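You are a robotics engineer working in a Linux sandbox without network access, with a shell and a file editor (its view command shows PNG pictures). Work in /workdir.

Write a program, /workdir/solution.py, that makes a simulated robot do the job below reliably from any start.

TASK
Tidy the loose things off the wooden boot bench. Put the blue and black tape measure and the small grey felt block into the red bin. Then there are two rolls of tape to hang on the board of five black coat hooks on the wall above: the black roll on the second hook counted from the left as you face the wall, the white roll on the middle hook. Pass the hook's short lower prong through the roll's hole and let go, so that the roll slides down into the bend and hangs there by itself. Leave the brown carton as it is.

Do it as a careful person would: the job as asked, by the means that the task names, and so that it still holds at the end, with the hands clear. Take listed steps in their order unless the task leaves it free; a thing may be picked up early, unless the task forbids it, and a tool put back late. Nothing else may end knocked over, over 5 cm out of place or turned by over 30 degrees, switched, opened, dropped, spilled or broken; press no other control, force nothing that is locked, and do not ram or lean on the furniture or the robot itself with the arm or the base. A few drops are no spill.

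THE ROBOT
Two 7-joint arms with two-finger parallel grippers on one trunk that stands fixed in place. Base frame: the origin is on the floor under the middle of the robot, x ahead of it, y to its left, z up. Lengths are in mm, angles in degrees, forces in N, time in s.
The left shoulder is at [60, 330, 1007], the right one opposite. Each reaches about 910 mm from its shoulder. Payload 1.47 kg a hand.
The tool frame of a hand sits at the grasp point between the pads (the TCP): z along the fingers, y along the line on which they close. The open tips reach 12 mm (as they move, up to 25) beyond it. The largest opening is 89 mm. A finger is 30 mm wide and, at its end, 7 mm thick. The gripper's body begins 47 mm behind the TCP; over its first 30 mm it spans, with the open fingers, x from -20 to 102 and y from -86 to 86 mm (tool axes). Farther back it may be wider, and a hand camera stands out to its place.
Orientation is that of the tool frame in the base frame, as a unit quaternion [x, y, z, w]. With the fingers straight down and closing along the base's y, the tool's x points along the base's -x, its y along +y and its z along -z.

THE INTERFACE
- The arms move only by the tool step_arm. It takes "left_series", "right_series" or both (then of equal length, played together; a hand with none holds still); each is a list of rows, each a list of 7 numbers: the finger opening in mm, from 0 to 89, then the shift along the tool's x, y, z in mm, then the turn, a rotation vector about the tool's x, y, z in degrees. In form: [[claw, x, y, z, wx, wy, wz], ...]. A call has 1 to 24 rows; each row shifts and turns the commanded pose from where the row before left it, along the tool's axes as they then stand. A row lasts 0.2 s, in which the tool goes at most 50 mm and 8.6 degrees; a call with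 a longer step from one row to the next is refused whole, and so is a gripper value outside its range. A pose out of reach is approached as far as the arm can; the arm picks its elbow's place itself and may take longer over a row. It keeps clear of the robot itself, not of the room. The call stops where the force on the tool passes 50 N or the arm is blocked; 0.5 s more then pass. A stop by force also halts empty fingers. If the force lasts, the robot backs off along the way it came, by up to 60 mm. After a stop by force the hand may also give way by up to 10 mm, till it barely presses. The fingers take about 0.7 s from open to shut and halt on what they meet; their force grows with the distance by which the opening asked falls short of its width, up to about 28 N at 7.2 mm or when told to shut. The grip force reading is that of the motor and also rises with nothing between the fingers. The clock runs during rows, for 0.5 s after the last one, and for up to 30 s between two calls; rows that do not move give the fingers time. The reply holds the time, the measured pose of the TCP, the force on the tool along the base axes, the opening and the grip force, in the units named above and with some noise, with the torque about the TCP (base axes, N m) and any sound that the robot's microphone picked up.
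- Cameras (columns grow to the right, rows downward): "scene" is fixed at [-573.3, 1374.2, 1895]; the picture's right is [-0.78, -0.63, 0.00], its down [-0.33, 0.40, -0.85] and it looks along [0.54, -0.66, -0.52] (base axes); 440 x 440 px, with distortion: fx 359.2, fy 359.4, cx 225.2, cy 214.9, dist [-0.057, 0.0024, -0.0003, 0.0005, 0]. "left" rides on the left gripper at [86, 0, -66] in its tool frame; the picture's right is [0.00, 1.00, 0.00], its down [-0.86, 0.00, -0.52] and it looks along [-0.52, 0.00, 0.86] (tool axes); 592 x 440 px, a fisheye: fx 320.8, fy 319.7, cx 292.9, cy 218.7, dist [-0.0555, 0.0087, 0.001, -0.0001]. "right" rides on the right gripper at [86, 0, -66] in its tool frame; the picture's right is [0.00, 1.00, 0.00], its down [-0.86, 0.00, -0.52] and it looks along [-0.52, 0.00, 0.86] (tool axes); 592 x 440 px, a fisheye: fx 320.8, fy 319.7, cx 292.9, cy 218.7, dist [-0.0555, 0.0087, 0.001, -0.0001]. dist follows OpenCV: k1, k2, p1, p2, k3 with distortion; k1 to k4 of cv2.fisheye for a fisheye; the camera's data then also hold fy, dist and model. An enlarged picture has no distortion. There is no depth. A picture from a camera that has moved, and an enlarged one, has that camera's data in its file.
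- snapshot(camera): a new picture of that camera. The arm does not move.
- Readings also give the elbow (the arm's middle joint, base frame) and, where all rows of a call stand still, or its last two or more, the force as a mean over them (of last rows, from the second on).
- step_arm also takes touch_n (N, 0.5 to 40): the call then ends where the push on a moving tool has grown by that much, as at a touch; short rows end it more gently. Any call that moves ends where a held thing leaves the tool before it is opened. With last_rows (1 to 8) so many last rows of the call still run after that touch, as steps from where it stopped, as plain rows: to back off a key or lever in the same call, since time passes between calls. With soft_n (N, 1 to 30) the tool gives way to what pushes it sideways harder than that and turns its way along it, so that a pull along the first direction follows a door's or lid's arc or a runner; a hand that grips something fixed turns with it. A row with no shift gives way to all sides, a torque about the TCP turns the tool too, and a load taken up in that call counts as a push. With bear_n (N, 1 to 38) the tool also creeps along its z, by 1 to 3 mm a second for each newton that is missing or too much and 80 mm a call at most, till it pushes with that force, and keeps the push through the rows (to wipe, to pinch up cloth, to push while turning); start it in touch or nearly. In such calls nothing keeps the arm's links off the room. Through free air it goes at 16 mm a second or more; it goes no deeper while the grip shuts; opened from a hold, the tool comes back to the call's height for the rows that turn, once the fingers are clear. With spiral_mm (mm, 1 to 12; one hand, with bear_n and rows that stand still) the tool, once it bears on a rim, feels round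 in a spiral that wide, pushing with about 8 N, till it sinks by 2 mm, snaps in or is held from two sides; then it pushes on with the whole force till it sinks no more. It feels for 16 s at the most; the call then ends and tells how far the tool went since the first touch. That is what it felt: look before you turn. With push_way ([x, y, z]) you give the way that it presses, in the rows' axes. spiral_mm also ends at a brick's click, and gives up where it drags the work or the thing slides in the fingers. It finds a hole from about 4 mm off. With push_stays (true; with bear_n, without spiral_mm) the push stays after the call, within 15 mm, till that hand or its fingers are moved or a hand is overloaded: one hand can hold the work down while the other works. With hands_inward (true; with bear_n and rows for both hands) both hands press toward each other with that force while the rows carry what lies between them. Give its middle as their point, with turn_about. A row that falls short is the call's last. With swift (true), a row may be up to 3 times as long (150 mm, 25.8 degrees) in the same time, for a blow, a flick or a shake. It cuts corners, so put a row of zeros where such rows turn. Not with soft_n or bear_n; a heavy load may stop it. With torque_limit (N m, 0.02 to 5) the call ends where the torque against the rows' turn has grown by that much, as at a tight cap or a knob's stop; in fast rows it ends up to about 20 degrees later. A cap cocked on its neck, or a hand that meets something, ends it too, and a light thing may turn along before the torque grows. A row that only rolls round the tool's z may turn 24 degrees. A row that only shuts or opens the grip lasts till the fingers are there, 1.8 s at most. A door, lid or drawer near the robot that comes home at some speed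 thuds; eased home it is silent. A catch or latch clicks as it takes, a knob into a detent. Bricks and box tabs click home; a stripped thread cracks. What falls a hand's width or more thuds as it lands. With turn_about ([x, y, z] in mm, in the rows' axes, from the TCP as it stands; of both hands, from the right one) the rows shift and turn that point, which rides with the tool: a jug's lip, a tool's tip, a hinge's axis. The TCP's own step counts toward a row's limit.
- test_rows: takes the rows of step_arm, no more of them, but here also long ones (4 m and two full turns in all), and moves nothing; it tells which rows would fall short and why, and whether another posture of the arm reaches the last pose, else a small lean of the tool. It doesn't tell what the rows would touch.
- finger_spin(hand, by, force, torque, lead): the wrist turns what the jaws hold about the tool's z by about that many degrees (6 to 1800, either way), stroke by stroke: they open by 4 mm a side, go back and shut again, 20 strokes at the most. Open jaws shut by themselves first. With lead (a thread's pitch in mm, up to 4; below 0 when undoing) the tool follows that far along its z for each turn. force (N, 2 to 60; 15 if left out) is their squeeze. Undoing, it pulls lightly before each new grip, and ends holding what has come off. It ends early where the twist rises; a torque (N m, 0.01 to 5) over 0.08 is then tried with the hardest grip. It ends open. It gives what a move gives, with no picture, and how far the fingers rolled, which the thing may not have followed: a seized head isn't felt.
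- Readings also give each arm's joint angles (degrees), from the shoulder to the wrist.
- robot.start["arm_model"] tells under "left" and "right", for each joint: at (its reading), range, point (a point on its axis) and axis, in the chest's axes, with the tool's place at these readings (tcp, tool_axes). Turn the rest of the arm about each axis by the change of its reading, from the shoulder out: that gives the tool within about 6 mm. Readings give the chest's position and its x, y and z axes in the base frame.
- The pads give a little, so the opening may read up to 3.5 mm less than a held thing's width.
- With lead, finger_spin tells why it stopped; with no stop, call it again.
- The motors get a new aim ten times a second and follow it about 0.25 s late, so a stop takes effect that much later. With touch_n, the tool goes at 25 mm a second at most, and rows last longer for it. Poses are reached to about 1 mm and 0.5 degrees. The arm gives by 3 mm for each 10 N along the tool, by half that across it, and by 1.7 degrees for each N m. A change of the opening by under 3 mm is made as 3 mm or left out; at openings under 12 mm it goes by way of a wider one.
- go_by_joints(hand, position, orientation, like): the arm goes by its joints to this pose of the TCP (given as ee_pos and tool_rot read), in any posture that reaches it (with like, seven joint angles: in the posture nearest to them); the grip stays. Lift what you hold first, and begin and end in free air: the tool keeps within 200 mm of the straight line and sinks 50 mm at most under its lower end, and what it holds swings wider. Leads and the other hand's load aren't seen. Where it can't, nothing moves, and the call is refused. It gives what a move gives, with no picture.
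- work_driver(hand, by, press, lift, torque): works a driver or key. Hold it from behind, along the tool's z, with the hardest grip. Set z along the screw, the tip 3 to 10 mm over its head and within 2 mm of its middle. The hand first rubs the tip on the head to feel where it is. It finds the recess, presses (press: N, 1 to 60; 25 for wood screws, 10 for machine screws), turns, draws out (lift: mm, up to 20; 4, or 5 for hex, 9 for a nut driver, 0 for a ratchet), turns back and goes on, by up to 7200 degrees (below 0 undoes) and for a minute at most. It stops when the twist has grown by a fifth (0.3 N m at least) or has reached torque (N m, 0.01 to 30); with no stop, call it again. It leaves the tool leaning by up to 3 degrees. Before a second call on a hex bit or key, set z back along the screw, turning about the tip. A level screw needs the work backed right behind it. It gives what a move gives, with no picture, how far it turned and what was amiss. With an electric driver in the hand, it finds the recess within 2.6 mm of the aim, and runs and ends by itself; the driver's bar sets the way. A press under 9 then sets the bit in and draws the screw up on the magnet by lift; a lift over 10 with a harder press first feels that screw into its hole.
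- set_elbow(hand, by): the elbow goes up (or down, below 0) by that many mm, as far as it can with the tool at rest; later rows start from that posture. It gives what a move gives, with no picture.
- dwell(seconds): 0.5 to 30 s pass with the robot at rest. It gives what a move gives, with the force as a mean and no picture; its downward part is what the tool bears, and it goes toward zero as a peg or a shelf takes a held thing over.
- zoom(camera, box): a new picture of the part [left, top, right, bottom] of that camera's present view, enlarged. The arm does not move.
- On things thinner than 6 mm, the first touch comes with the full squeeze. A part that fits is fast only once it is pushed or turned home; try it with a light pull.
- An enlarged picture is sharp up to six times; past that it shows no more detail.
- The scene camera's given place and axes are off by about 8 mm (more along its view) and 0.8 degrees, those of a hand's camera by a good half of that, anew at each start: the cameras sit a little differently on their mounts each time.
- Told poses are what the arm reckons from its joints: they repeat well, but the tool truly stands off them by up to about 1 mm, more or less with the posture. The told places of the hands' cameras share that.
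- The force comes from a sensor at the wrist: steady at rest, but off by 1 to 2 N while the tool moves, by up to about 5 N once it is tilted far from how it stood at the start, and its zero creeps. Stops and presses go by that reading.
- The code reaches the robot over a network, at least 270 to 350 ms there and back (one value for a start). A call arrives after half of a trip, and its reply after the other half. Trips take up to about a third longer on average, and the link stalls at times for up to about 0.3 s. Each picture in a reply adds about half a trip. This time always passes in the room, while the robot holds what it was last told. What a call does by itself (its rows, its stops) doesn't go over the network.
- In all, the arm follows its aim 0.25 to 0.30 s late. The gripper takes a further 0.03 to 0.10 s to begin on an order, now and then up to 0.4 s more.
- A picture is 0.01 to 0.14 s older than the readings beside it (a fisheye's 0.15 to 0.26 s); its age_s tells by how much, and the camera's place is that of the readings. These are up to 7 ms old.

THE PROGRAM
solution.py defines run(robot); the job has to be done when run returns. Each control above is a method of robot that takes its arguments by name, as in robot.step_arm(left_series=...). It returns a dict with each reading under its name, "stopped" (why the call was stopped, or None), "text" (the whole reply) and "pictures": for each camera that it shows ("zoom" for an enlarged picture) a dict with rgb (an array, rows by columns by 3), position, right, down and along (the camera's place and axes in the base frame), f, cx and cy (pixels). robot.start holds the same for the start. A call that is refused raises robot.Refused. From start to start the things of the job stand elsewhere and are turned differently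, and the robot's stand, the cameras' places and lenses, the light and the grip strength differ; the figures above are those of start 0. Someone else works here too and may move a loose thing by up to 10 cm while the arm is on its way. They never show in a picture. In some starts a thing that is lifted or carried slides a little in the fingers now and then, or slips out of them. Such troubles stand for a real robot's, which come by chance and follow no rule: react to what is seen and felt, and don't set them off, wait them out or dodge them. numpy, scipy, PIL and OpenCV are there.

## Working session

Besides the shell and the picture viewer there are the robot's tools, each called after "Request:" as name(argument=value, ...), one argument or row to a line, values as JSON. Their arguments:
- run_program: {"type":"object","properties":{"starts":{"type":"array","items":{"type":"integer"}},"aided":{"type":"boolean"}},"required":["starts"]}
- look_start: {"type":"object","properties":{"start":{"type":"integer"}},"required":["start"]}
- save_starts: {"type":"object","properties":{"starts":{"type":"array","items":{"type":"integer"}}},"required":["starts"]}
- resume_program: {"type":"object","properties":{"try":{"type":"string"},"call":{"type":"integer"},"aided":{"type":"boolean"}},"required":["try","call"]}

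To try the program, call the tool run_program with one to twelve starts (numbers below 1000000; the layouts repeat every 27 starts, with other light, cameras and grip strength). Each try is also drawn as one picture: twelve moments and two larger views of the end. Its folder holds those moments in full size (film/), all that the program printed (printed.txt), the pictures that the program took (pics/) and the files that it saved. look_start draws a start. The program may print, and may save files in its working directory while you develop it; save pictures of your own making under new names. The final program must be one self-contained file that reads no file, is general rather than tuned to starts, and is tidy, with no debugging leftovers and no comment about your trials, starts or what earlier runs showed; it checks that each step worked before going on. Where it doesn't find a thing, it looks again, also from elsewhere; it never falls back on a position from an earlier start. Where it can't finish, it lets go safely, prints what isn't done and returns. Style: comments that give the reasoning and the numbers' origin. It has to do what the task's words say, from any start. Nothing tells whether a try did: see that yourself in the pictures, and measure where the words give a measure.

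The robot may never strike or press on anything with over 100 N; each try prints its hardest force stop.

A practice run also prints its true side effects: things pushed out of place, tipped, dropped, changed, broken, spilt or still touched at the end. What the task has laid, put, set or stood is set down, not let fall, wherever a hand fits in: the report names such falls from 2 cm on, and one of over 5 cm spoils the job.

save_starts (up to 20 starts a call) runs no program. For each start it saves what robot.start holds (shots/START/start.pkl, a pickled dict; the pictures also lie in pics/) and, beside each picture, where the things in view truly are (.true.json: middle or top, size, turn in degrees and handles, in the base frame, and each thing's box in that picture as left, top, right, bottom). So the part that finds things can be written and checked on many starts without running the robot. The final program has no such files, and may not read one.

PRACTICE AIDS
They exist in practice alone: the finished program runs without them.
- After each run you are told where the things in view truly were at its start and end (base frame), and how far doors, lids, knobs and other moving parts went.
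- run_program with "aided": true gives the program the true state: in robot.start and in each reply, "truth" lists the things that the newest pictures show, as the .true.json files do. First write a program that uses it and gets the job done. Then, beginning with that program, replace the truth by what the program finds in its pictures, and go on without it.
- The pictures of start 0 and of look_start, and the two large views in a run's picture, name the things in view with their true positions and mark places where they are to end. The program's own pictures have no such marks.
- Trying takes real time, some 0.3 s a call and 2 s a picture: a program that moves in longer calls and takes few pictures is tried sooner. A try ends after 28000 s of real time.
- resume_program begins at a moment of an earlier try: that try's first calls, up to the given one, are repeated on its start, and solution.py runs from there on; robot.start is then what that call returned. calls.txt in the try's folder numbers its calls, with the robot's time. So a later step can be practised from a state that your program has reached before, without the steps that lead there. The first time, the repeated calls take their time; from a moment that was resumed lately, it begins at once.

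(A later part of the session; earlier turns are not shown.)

View /workdir/view/a.png

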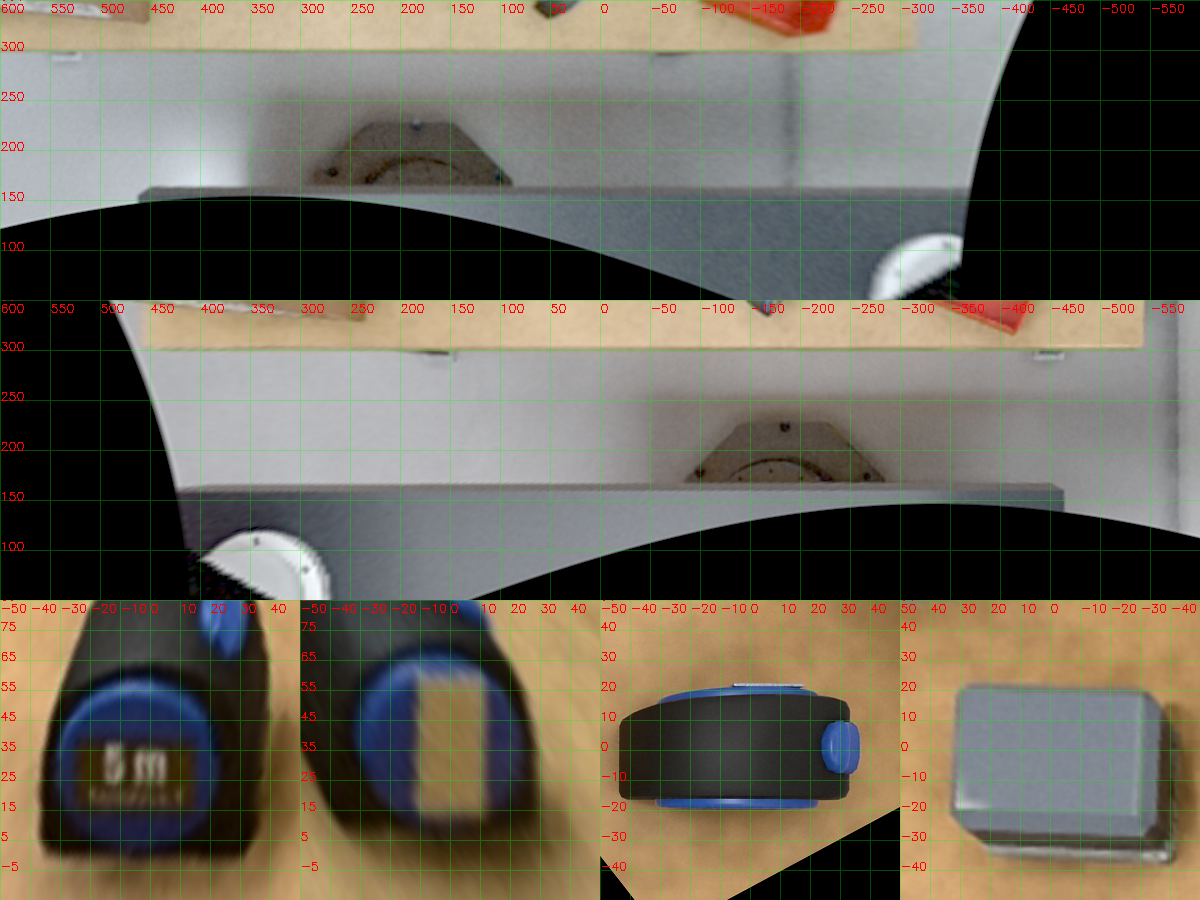

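```bash
cd /workdir && ls && cat kin.py cam.py base.py
```

```text
base.py
cam.py
cols.py
fcal.py
kin.py
m2.py
mont.py
pics
runs
shots
solution.py
start0
t.py
tab.py
view
import numpy as np
def dot(a,b): return (a*b).sum(-1)
def units(v): return v/(np.linalg.norm(v,axis=-1,keepdims=True)+1e-12)
def turn(axis,deg):
    x,y,z=axis;K=np.array([[0,-z,y],[z,0,-x],[-y,x,0]],float)
    a=np.radians(np.asarray(deg,float))[...,None,None]
    return np.eye(3)+np.sin(a)*K+(1-np.cos(a))*(K@K)
def apply(R,v): return (R@np.asarray(v)[...,None])[...,0]
def angle_about(axis,a,b):
    return np.degrees(np.arctan2(dot(axis,np.cross(a,b)),dot(a,b)-dot(axis,a)*dot(axis,b)))
def triad(a,b):
    a=units(a);c=units(np.cross(a,b));return np.stack([a,np.cross(c,a),c],-1)
def two_cones(a,ca,b,cb):
    """unit vectors v with v.a=ca, v.b=cb"""
    ab=dot(a,b);den=1-ab*ab+1e-12
    v=((ca-cb*ab)/den)[...,None]*a+((cb-ca*ab)/den)[...,None]*b
    with np.errstate(invalid='ignore'):
        h=np.sqrt((1-dot(v,v))/den)[...,None]*np.cross(a,b)
    return np.stack([v+h,v-h])
class Chain:
    def __init__(s,start,name):
        m=start['arm_model'][name];C=np.array(start['chest axes'],float);o=np.array(start['chest position'],float)
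        s.at=np.array(m['at']);s.lo,s.hi=np.array(m['range']).T
        s.pt=np.array(m['point'])@C+o;s.ax=units(np.array(m['axis'])@C)
        s.p0=np.array(m['tcp'])@C+o
        u,_,vt=np.linalg.svd((np.array(m['tool_axes'])@C).T);s.R0=u@vt
    def links(s,q):
        q=np.asarray(q,float);R=np.broadcast_to(np.eye(3),q.shape[:-1]+(3,3));t=np.zeros(q.shape[:-1]+(3,));out=[]
        for j in range(7):
            J=turn(s.ax[j],q[...,j]-s.at[j]);t=t+apply(R,s.pt[j]-J@s.pt[j]);R=R@J;out.append((R,t))
        return out
    def pose(s,q):
        R,t=s.links(q)[-1];return R@s.p0+t,R@s.R0
    def solve(s,p,R,step=3.0):
        q7=np.arange(s.lo[6]+2,s.hi[6]-2,step);ax=s.ax;S=s.pt[1]
        G=R@s.R0.T;J7=turn(ax[6],s.at[6]-q7);G6=G@J7
        W=p+apply(G,s.pt[6]+J7@(s.pt[4]-s.pt[6])-s.p0)-S
        up,fore=S-s.pt[3],s.pt[4]-s.pt[3]
        up,fore=up-ax[3]*(up@ax[3]),fore-ax[3]*(fore@ax[3])
        bend0=angle_about(ax[3],up,fore)
        with np.errstate(invalid='ignore'):
            bend=np.degrees(np.arccos((up@up+fore@fore-dot(W,W))/(2*np.linalg.norm(up)*np.linalg.norm(fore))))
        d4=np.sign(bend0)*bend-bend0;J4=turn(ax[3],d4)
        W4=s.pt[3]+J4@(s.pt[4]-s.pt[3])-S;a4=J4@ax[4];a6=G6@ax[5]
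        a5=two_cones(units(W),dot(units(W4),a4),a6,np.zeros(len(q7)))
        R3=triad(np.broadcast_to(W,a5.shape),a5)@np.swapaxes(triad(W4,a4),-1,-2)
        rest=np.swapaxes(R3@J4,-1,-2)@G6
        d5=angle_about(ax[4],ax[5],rest@ax[5])
        d6=angle_about(ax[5],ax[4],turn(ax[4],-d5)@rest@ax[4])
        a3=R3@ax[2]
        mid=two_cones(ax[0],a3@ax[0],ax[1],np.full(a3.shape[:-1],ax[1]@ax[2]))
        d2=angle_about(ax[1],ax[2],mid);d1=angle_about(ax[0],mid,a3)
        d3=angle_about(ax[2],ax[1],turn(ax[1],-d2)@turn(ax[0],-d1)@R3@ax[1])
        q=np.stack(np.broadcast_arrays(d1,d2,d3,d4,d5,d6,q7-s.at[6]),-1).reshape(-1,7)+s.at
        middle=(s.lo+s.hi)/2;q=(q-middle+180)%360-180+middle
        return q[((q>s.lo)&(q<s.hi)).all(1)]
import numpy as np,cv2,pickle
def project(p,X):
    X=np.asarray(X,float);d=X-p['position']
    x=d@p['right'];y=d@p['down'];z=d@p['along']
    fy=p.get('fy',p['f']);k=p.get('dist')
    if p.get('model')=='fisheye':
        r=np.hypot(x,y)+1e-9;t=np.arctan2(r,z);t2=t*t
        s=t*(1+t2*(k[0]+t2*(k[1]+t2*(k[2]+t2*k[3]))))/r;a,b=x*s,y*s
    else:
        a,b=x/z,y/z
        if k is not None:
            r2=a*a+b*b;g=1+r2*(k[0]+r2*(k[1]+r2*k[4]))
            a,b=a*g+2*k[2]*a*b+k[3]*(r2+2*a*a),b*g+k[2]*(r2+2*b*b)+2*k[3]*a*b
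    return np.stack([p['cx']+p['f']*a,p['cy']+fy*b],-1)
def rect(p,o,u,v,w,h,s):
    a,b=np.meshgrid(np.arange(int(w/s))*s,np.arange(int(h/s))*s)
    X=np.array(o,float)+a[...,None]*np.array(u,float)+b[...,None]*np.array(v,float)
    uv=project(p,X).astype(np.float32)
    return cv2.remap(p['rgb'],uv[...,0],uv[...,1],cv2.INTER_CUBIC)
def grid(im,s,step,x0,y0,sx=1,sy=1):
    im=im.copy();o=im.copy()
    for i in np.arange(0,im.shape[1]*s,step):
        cv2.line(o,(int(i/s),0),(int(i/s),im.shape[0]),(0,255,0),1)
    for i in np.arange(0,im.shape[0]*s,step):
        cv2.line(o,(0,int(i/s)),(im.shape[1],int(i/s)),(0,255,0),1)
    im=cv2.addWeighted(im,0.7,o,0.3,0)
    for i in np.arange(0,im.shape[1]*s,step): cv2.putText(im,str(int(x0+sx*i)),(int(i/s),12),0,0.4,(255,0,0),1)
    for i in np.arange(0,im.shape[0]*s,step): cv2.putText(im,str(int(y0+sy*i)),(0,int(i/s)),0,0.4,(255,0,0),1)
    return im
def pic(d): return list(d['pictures'].values())[0]
import numpy as np, pickle, time
from scipy.spatial.transform import Rotation as Rot
def unit(v):
    v=np.asarray(v,float); return v/np.linalg.norm(v)
def frame(z,x):
    z=unit(z); x=np.asarray(x,float); x=unit(x-z*(x@z)); return np.c_[x,np.cross(z,x),z]
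class H:
    def __init__(s,robot,name):
        s.r=robot;s.n=name;s.up(robot.start);s.g=89;s.log=[]
    def up(s,d):
        s.d=d;s.p=np.array(d[s.n+'_ee_pos'],float);s.R=Rot.from_quat(d[s.n+'_tool_rot']).as_matrix();s.q=np.array(d[s.n+'_joint angles'])
    def rows(s,p,R,mm=40,deg=8):
        w=Rot.from_matrix(s.R.T@R).as_rotvec(degrees=True);dp=np.asarray(p,float)-s.p
        n=int(max(1,np.ceil(np.linalg.norm(dp)/mm),np.ceil(np.linalg.norm(w)/deg)))
        out=[];C=s.R
        for i in range(n):
            out.append([s.g,*map(float,C.T@dp/n),*map(float,w/n)]);C=C@Rot.from_rotvec(w/n,degrees=True).as_matrix()
        return out
    def go(s,p,R=None,mm=40,deg=8,**k):
        R=s.R if R is None else R
        rows=s.rows(p,R,mm,deg)
        for i in range(0,len(rows),24):
            d=s.r.step_arm(**{s.n+'_series':rows[i:i+24]},**k);s.up(d)
            if d['stopped']:break
        print(s.n,'go',np.round(p),'err',np.round(s.p-p,1),round(np.degrees(Rot.from_matrix(s.R.T@R).magnitude()),1),'q',s.q,d['stopped'],'t',d['time'],list(d['pictures']))
        return d
CAM=np.array([86,0,-66.]);CA=np.array([-0.515,0,0.857]);CD=np.array([-0.857,0,-0.515])
def campose(c,target,down):
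    a=unit(np.asarray(target,float)-c);d=np.asarray(down,float);d=unit(d-a*(a@d))
    R=np.c_[np.cross(d,a),d,a]@np.c_[[0,1,0],CD,CA].T
    R=Rot.from_matrix(R).as_matrix()
    return np.asarray(c,float)-R@CAM,R
def jgo(h,p,R,xmax=600):
    c=Chain(h.r.start,h.n);Q=c.solve(np.asarray(p,float),R,1.0)
    if not len(Q): print('no IK',p);return None
    L=c.links(Q);el=L[2][0]@c.pt[3]+L[2][1];wr=L[4][0]@c.pt[4]+L[4][1]
    m=np.minimum(Q-c.lo,c.hi-Q).min(1)
    cost=np.linalg.norm(Q-h.q,axis=1)+5*np.maximum(0,20-m)+np.maximum(0,np.maximum(el[:,0],wr[:,0])-xmax)*10
    q=Q[cost.argmin()];q0=h.q;t0=h.d['time']
    try: d=h.r.go_by_joints(hand=h.n,position=[float(x) for x in p],orientation=Rot.from_matrix(R).as_quat().tolist(),like=q.tolist())
    except h.r.Refused as e:
        print('refused',p,q.round(),e);return None
    h.up(d);print(h.n,'jgo',np.round(p),'err',np.round(h.p-p,1),'want',q.round(),'got',h.q.round(),'dq',np.abs(q-q0).max().round(),'dt',round(d['time']-t0,1),d['stopped'],d['text'][:150].split('time:')[0])
    return d
def truth(d,name,near=None):
    T=[t for t in d['truth'] if t['name']==name]
    if near is not None: T.sort(key=lambda t:np.linalg.norm(np.array(t['centre'])-near))
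    return T[0] if T else None
def grip(h,w):
    h.g=w;d=h.r.step_arm(**{h.n+'_series':[[w,0,0,0,0,0,0]]});h.up(d);print('grip',w,d[h.n+'_gripper_width'],d[h.n+'_gripper_force'],d[h.n+'_contact_force']);return d
def quiet(f,*a,**k):
    import io,contextlib
    with contextlib.redirect_stdout(io.StringIO()): return f(*a,**k)
```

```bash
cd /workdir && cat fcal.py tab.py mont.py && python tab.py | head -60
```

```text
import numpy as np,cv2,pickle
from scipy.optimize import least_squares
from scipy.spatial.transform import Rotation as Rot
from scipy.ndimage import map_coordinates,gaussian_filter1d
from cam import project
def toolcam(d,n):
    p=d['pictures'][n];R=Rot.from_quat(d[n+'_tool_rot']).as_matrix();t=np.array(d[n+'_ee_pos'])
    return dict(p,position=R.T@(p['position']-t),right=R.T@p['right'],down=R.T@p['down'],along=R.T@p['along'])
def moved(p,e):
    A=np.c_[p['right'],p['down'],p['along']];B=A@Rot.from_rotvec(e[3:],degrees=True).as_matrix()
    return dict(p,position=p['position']+A@e[:3],right=B[:,0],down=B[:,1],along=B[:,2])
def model(g,half):
    zp,xp,zt,xt,yo=g;P=[];O=[]
    for s in(-1,1):
        for a,b,o,n in [((11,half,zp),(-11,half,zp),(0,-1,1),10),((-xp,half,zp-4),(-xp,half,zp-35),(-1,-1,0),14),
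                        ((xt,half+3,zt),(xt,half+5.5,zt),(1,0,1),5),((xt,half+yo,zt-2),(xt,half+yo,zt-10),(0,1,0),7)]:
            a,b,o=[np.array(v,float)*[1,s,1] for v in(a,b,o)]
            for t in np.linspace(0,1,n): P.append([a+t*(b-a),a+t*(b-a)+0.01*(b-a),a+t*(b-a)+o])
    return np.array(P)
def normals(p,M):
    uv=project(p,M);t=uv[:,1]-uv[:,0];n=np.c_[t[:,1],-t[:,0]];n/=np.linalg.norm(n,axis=1)[:,None]
    n*=np.sign(((uv[:,2]-uv[:,0])*n).sum(1))[:,None];return uv[:,0],n
def sample(im,uv): return map_coordinates(im,[uv[...,1],uv[...,0]],order=1,mode='nearest')
def edges(im,uv,n,r):
    s=np.arange(-r,r+.01,0.25);prof=sample(im,uv[:,None]+s[None,:,None]*n[:,None])
    g=gaussian_filter1d(prof,4,order=1,axis=1,mode='nearest');k=g.argmax(1).clip(1,len(s)-2);i=np.arange(len(uv))
    a,b,c=g[i,k-1],g[i,k],g[i,k+1];off=s[k]+0.25*np.clip(0.5*(a-c)/(a-2*b+c-1e-9),-1,1)
    return uv+off[:,None]*n
SIG=np.array([3,3,5,.3,.3,.3])
def calib(p,g,half):
    im=np.minimum(p['rgb'].max(2),170).astype(np.float32);M=model(g,half)
    uv,n=normals(p,M);G=np.stack(np.meshgrid(*[np.arange(-12,12.1,1.5)]*2,np.arange(-16,16.1,2)),-1).reshape(-1,3)
    A=np.c_[p['right'],p['down'],p['along']];U=project(p,M[None,:,0]-(G@A.T)[:,None])
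    sc=(sample(im,U+4*n)-sample(im,U-4*n)).mean(1);e=np.r_[G[sc.argmax()],0,0,0]
    for r in(7,4,3):
        uv,n=normals(moved(p,e),M);T=edges(im,uv,n,r)
        f=lambda e:np.r_[((project(moved(p,e),M[:,0])-T)*n).sum(1)/0.5,e/SIG]
        e=least_squares(f,e,loss='soft_l1').x
    return e,T,n,f(e)[:-6]*0.5
if __name__=='__main__':
    np.set_printoptions(precision=2,suppress=True,linewidth=200)
    D=[pickle.load(open(f'shots/{s}/start.pkl','rb')) for s in range(40)]
    C=[(toolcam(d,n),d[n+'_gripper_width']/2) for d in D for n in('left','right')]
    g=np.array([11.,15,12,16,7])
    for it in range(4):
        E=[calib(p,g,h) for p,h in C];e=np.array([x[0] for x in E])
        print(g,'mean',e.mean(0),'sd',e.std(0),'rms',np.mean([np.sqrt((x[3]**2).mean()) for x in E]),np.max([np.sqrt((x[3]**2).mean()) for x in E]))
        # joint step with the per-picture errors eliminated
        Hs=np.zeros((5,5));bs=np.zeros(5)
        for (p,h),(e,T,n,_) in zip(C,E):
            f=lambda x:np.r_[((project(moved(p,x[:6]),model(x[6:],h)[:,0])-T)*n).sum(1)/0.5,x[:6]/SIG]
            x=np.r_[e,g];r=f(x);J=np.array([(f(x+1e-3*np.eye(11)[k])-r)/1e-3 for k in range(11)]).T
            Pm=np.eye(len(r))-J[:,:6]@np.linalg.pinv(J[:,:6]);Hs+=J[:,6:].T@Pm@J[:,6:];bs+=J[:,6:].T@Pm@r
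        g=g-np.linalg.solve(Hs,bs);print('sd g',np.sqrt(np.diag(np.linalg.inv(Hs))))
    for k in range(8):print(k//2,E[k][0])
    print(np.mean([x[3] for x in E],0))
import json,pickle,glob,numpy as np,sys
def truth(s):
    T={}
    for c in ['scene','left','right']:
        for t in json.load(open(f'shots/{s}/pics/000_{c}.true.json'))['things']:
            p=t.get('centre',t.get('top'))
            T[(t['name'],tuple(p))]=t
    return list(T.values())
if __name__=='__main__':
  for s in range(40):
    d=pickle.load(open(f'shots/{s}/start.pkl','rb'))
    print(s,'chest',d['chest position'],'L',d['left_ee_pos'],'R',d['right_ee_pos'],d['pictures']['left']['rgb'].shape,d['pictures']['left']['f'],d['pictures']['scene']['rgb'].shape,d['pictures']['scene']['f'])
    print('    ',' | '.join(f"{t['name'][:6] if t['name']!='tape measure' else 'TM'} {[int(x) for x in t.get('centre',t.get('top'))]} {int(t['yaw'])}"+(f" t{t['tilt']}" if t.get('tilt',0)>1 else '') for t in sorted(truth(s),key=lambda t:t['name'])))
import pickle,numpy as np,cv2,sys
def mont(ims,cols,path):
    h=max(i.shape[0] for i in ims);w=max(i.shape[1] for i in ims)
    rows=(len(ims)+cols-1)//cols
    M=np.zeros((rows*h,cols*w,3),np.uint8)
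    for k,i in enumerate(ims): M[k//cols*h:k//cols*h+i.shape[0],k%cols*w:k%cols*w+i.shape[1]]=i
    cv2.imwrite(path,M[...,::-1])
if __name__=='__main__':
  for cam in ['scene','left']:
    ims=[]
    for s in range(20):
        d=pickle.load(open(f'shots/{s}/start.pkl','rb'))
        im=d['pictures'][cam]['rgb'].copy()
        cv2.putText(im,str(s),(10,30),0,1,(255,255,0),2)
        ims.append(im)
    mont(ims[:12],4,f'view/{cam}a.png');mont(ims[12:],4,f'view/{cam}b.png')
0 chest [-0.0, -0.1, 1006.9] L [327.1, 330.1, 1229.5] R [327.4, -329.5, 1229.3] (440, 592, 3) 320.8 (440, 440, 3) 359.2
     felt b [390, 451, 477] -19 | parts  [607, 82, 490] 5 | second [180, 732, 1568] -45 | TM [471, 275, 493] 41 | tape r [134, 700, 480] -45 | tape r [233, 601, 480] -45 | third  [279, 633, 1568] -45
1 chest [0.0, 0.1, 1007.0] L [326.9, 329.8, 1229.9] R [327.0, -330.2, 1229.6] (440, 592, 3) 320.8 (440, 440, 3) 343.0
     felt b [459, 41, 477] 88 | parts  [477, -421, 490] -112 | second [645, 240, 1568] -90 | TM [421, -97, 493] -38 | tape r [590, 250, 480] -90 | tape r [590, 110, 480] -90 | third  [645, 100, 1568] -90
2 chest [0.0, -0.2, 1007.0] L [327.3, 330.0, 1229.6] R [327.1, -329.9, 1229.2] (440, 592, 3) 320.8 (440, 440, 3) 404.7
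     felt b [506, -167, 477] -104 | parts  [532, -429, 490] 72 | second [645, 340, 1568] -90 | TM [500, -44, 493] -3 | tape r [590, 350, 480] -90 | tape r [590, 210, 480] -90 | third  [645, 200, 1568] -90
3 chest [0.2, 0.1, 1007.1] L [327.1, 330.2, 1229.7] R [327.0, -330.4, 1229.3] (440, 592, 3) 320.8 (440, 440, 3) 420.2
     felt b [643, -70, 477] -65 | parts  [453, -433, 490] -118 | second [645, 340, 1568] -90 | TM [453, -124, 493] 53 | tape r [590, 350, 480] -90 | tape r [590, 210, 480] -90 | third  [645, 200, 1568] -90
4 chest [0.1, -0.1, 1006.9] L [327.2, 331.0, 1229.3] R [327.0, -330.0, 1229.4] (440, 592, 3) 320.8 (440, 440, 3) 306.1
     felt b [372, 31, 477] -96 | parts  [468, -409, 490] -62 | second [595, 390, 1568] -90 | TM [368, -155, 493] 113 | tape r [540, 400, 480] -90 | tape r [540, 260, 480] -90 | third  [595, 250, 1568] -90
5 chest [0.0, -0.1, 1007.0] L [326.6, 330.8, 1229.2] R [326.9, -329.6, 1229.6] (440, 592, 3) 320.8 (440, 440, 3) 397.1
     felt b [639, -221, 477] -153 | parts  [472, -358, 490] 154 | second [645, 290, 1568] -90 | TM [469, -155, 493] 111 | tape r [590, 300, 480] -90 | tape r [590, 160, 480] -90 | third  [645, 150, 1568] -90
6 chest [0.0, -0.0, 1006.9] L [327.0, 330.4, 1229.5] R [327.0, -330.9, 1229.4] (440, 592, 3) 320.8 (440, 440, 3) 339.5
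     felt b [573, 96, 477] -82 | parts  [554, -419, 490] 111 | second [645, 340, 1568] -90 | TM [569, -140, 493] 77 | tape r [590, 350, 480] -90 | tape r [590, 210, 480] -90 | third  [645, 200, 1568] -90
7 chest [-0.2, -0.1, 1007.1] L [327.2, 330.6, 1229.6] R [327.2, -330.2, 1229.4] (440, 592, 3) 320.8 (440, 440, 3) 496.0
     felt b [422, -43, 477] -113 | parts  [577, -345, 490] -86 | second [645, 390, 1568] -90 | TM [596, -107, 493] -70 | tape r [590, 400, 480] -90 | tape r [590, 260, 480] -90 | third  [645, 250, 1568] -90
8 chest [0.0, 0.1, 1006.9] L [326.9, 330.2, 1229.4] R [327.0, -330.1, 1229.7] (440, 592, 3) 320.8 (440, 440, 3) 284.7
     felt b [566, 75, 477] -93 | parts  [562, -342, 490] -38 | second [645, 340, 1568] -90 | TM [406, -22, 493] -68 | tape r [590, 350, 480] -90 | tape r [590, 210, 480] -90 | third  [645, 200, 1568] -90
9 chest [0.0, 0.0, 1007.0] L [327.4, 329.6, 1229.4] R [327.2, -330.2, 1229.2] (440, 592, 3) 320.8 (440, 440, 3) 392.9
     felt b [603, 24, 477] 141 | parts  [539, -449, 490] -24 | second [595, 290, 1568] -90 | TM [479, -248, 493] -160 | tape r [540, 300, 480] -90 | tape r [540, 160, 480] -90 | third  [595, 150, 1568] -90
10 chest [0.0, -0.0, 1007.0] L [327.4, 330.8, 1229.1] R [326.9, -329.8, 1229.2] (440, 592, 3) 320.8 (440, 440, 3) 479.8
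     felt b [538, 76, 477] 158 | parts  [617, -106, 490] 177 | second [645, 390, 1568] -90 | TM [371, 73, 493] 4 | tape r [590, 400, 480] -90 | tape r [590, 260, 480] -90 | third  [645, 250, 1568] -90
11 chest [0.3, -0.0, 1007.1] L [327.3, 329.9, 1229.8] R [326.7, -329.7, 1229.3] (440, 592, 3) 320.8 (440, 440, 3) 304.0
     felt b [628, 32, 477] 103 | parts  [655, -384, 490] 98 | second [795, 390, 1568] -90 | TM [539, 0, 493] 27 | tape r [740, 400, 480] -90 | tape r [740, 260, 480] -90 | third  [795, 250, 1568] -90
12 chest [-0.2, 0.0, 1006.8] L [327.0, 330.1, 1229.7] R [326.9, -330.4, 1229.9] (440, 592, 3) 320.8 (440, 440, 3) 271.0
     felt b [390, 519, 477] 139 | parts  [509, 65, 490] 35 | second [180, 732, 1568] -45 | TM [607, 320, 493] -75 | tape r [134, 700, 480] -45 | tape r [233, 601, 480] -45 | third  [279, 633, 1568] -45
13 chest [-0.1, 0.1, 1007.0] L [326.7, 331.0, 1228.9] R [326.6, -330.0, 1229.1] (440, 592, 3) 320.8 (440, 440, 3) 332.9
     felt b [479, 142, 477] -96 | parts  [629, -390, 490] 169 | second [695, 390, 1568] -90 | TM [611, -118, 493] 175 | tape r [640, 400, 480] -90 | tape r [640, 260, 480] -90 | third  [695, 250, 1568] -90
14 chest [0.0, -0.0, 1006.8] L [326.7, 329.6, 1229.4] R [326.9, -329.8, 1229.3] (440, 592, 3) 320.8 (440, 440, 3) 459.3
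     felt b [455, 122, 477] 27 | parts  [517, -292, 490] 3 | second [695, 390, 1568] -90 | TM [586, -117, 493] -154 | tape r [640, 400, 480] -90 | tape r [640, 260, 480] -90 | third  [695, 250, 1568] -90
15 chest [0.0, 0.0, 1007.0] L [327.3, 330.3, 1229.7] R [327.1, -329.9, 1229.6] (440, 592, 3) 320.8 (440, 440, 3) 394.4
     felt b [443, 297, 477] 99 | parts  [659, 160, 490] 158 | second [216, 767, 1568] -45 | TM [276, 444, 493] 140 | tape r [170, 735, 480] -45 | tape r [269, 636, 480] -45 | third  [315, 668, 1568] -45
16 chest [0.2, 0.1, 1007.0] L [327.3, 330.3, 1229.3] R [326.8, -330.2, 1229.5] (440, 592, 3) 320.8 (440, 440, 3) 381.9
     felt b [508, 219, 477] -178 | parts  [539, -315, 490] 175 | second [595, 490, 1568] -90 | TM [613, -96, 493] 179 | tape r [540, 500, 480] -90 | tape r [540, 360, 480] -90 | third  [595, 350, 1568] -90
17 chest [0.0, 0.1, 1007.0] L [326.9, 329.7, 1230.1] R [327.0, -330.1, 1229.7] (440, 592, 3) 320.8 (440, 440, 3) 370.3
     felt b [619, -106, 477] 177 | parts  [430, -550, 490] -30 | second [645, 140, 1568] -90 | TM [478, -136, 493] -178 | tape r [590, 150, 480] -90 | tape r [590, 10, 480] -90 | third  [645, 0, 1568] -90
18 chest [-0.1, -0.0, 1007.1] L [327.4, 331.0, 1229.3] R [326.9, -330.3, 1229.7] (440, 592, 3) 320.8 (440, 440, 3) 429.2
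     felt b [462, -53, 477] -158 | parts  [529, -380, 490] 161 | second [595, 290, 1568] -90 | TM [533, -201, 493] 119 | tape r [540, 300, 480] -90 | tape r [540, 160, 480] -90 | third  [595, 150, 1568] -90
19 chest [0.0, 0.3, 1006.9] L [327.0, 330.0, 1229.5] R [327.0, -329.9, 1229.4] (440, 592, 3) 320.8 (440, 440, 3) 359.2
     felt b [547, -13, 477] 95 | parts  [521, -463, 490] -131 | second [645, 340, 1568] -90 | TM [392, 24, 493] 52 | tape r [590, 350, 480] -90 | tape r [590, 210, 480] -90 | third  [645, 200, 1568] -90
20 chest [-0.0, 0.2, 1006.9] L [327.0, 330.1, 1229.6] R [326.3, -330.0, 1229.4] (440, 592, 3) 320.8 (440, 440, 3) 290.4
     felt b [385, -101, 477] 109 | parts  [454, -382, 490] 43 | second [645, 290, 1568] -90 | TM [558, -144, 493] 149 | tape r [590, 300, 480] -90 | tape r [590, 160, 480] -90 | third  [645, 150, 1568] -90
21 chest [0.0, -0.2, 1007.1] L [327.3, 330.2, 1229.2] R [327.3, -330.1, 1229.3] (440, 592, 3) 320.8 (440, 440, 3) 336.2
     felt b [592, -132, 477] -120 | parts  [419, -349, 490] 113 | second [595, 290, 1568] -90 | TM [372, -139, 493] 157 | tape r [540, 300, 480] -90 | tape r [540, 160, 480] -90 | third  [595, 150, 1568] -90
22 chest [0.0, -0.1, 1007.0] L [327.0, 329.8, 1229.6] R [327.1, -330.4, 1228.9] (440, 592, 3) 320.8 (440, 440, 3) 318.2
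     felt b [382, -611, 477] 136 | parts  [78, -671, 490] -49 | second [697, -286, 1568] -135 | TM [292, -348, 493] 67 | tape r [665, -240, 480] -135 | tape r [566, -339, 480] -135 | third  [598, -385, 1568] -135
23 chest [-0.0, 0.0, 1006.8] L [326.8, 329.7, 1229.4] R [327.1, -330.1, 1229.2] (440, 592, 3) 320.8 (440, 440, 3) 386.7
     felt b [396, 172, 477] -166 | parts  [468, -299, 490] 72 | second [645, 440, 1568] -90 | TM [458, 56, 493] -69 | tape r [590, 450, 480] -90 | tape r [590, 310, 480] -90 | third  [645, 300, 1568] -90
24 chest [0.0, -0.1, 1007.0] L [326.9, 330.5, 1229.7] R [326.9, -330.3, 1229.7] (440, 592, 3) 320.8 (440, 440, 3) 388.6
     felt b [534, 271, 477] -113 | parts  [451, -369, 490] -3 | second [695, 390, 1568] -90 | TM [548, -94, 493] 17 | tape r [640, 400, 480] -90 | tape r [640, 260, 480] -90 | third  [695, 250, 1568] -90
25 chest [0.1, -0.1, 1006.9] L [326.5, 331.2, 1229.6] R [327.5, -329.9, 1229.4] (440, 592, 3) 320.8 (440, 440, 3) 279.3
     felt b [444, 189, 477] 136 | parts  [542, -333, 490] -64 | second [645, 340, 1568] -90 | TM [613, -24, 493] -164 | tape r [590, 350, 480] -90 | tape r [590, 210, 480] -90 | third  [645, 200, 1568] -90
26 chest [-0.1, -0.1, 1007.1] L [326.8, 330.1, 1229.2] R [327.2, -330.2, 1229.2] (440, 592, 3) 320.8 (440, 440, 3) 377.0
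     felt b [526, -102, 477] -7 | parts  [569, -622, 490] 45 | second [695, 90, 1568] -90 | TM [710, -395, 493] -141 | tape r [640, 100, 480] -90 | tape r [640, -40, 480] -90 | third  [695, -50, 1568] -90
27 chest [0.1, -0.2, 1007.0] L [326.5, 329.6, 1229.4] R [327.3, -330.5, 1229.4] (440, 592, 3) 320.8 (440, 440, 3) 370.0
     felt b [390, 451, 477] -19 | parts  [607, 82, 490] 5 | second [180, 732, 1568] -45 | TM [471, 275, 493] 41 | tape r [134, 700, 480] -45 | tape r [233, 601, 480] -45 | third  [279, 633, 1568] -45
28 chest [-0.2, 0.1, 1007.0] L [327.3, 330.0, 1229.6] R [327.0, -329.9, 1229.3] (440, 592, 3) 320.8 (440, 440, 3) 309.8
     felt b [459, 41, 477] 88 | parts  [477, -421, 490] -112 | second [645, 240, 1568] -90 | TM [421, -97, 493] -38 | tape r [590, 250, 480] -90 | tape r [590, 110, 480] -90 | third  [645, 100, 1568] -90
29 chest [0.1, 0.1, 1007.1] L [326.2, 330.0, 1229.2] R [327.4, -330.6, 1229.8] (440, 592, 3) 320.8 (440, 440, 3) 355.6
     felt b [506, -167, 477] -104 | parts  [532, -429, 490] 72 | second [645, 340, 1568] -90 | TM [500, -44, 493] -3 | tape r [590, 350, 480] -90 | tape r [590, 210, 480] -90 | third  [645, 200, 1568] -90
```

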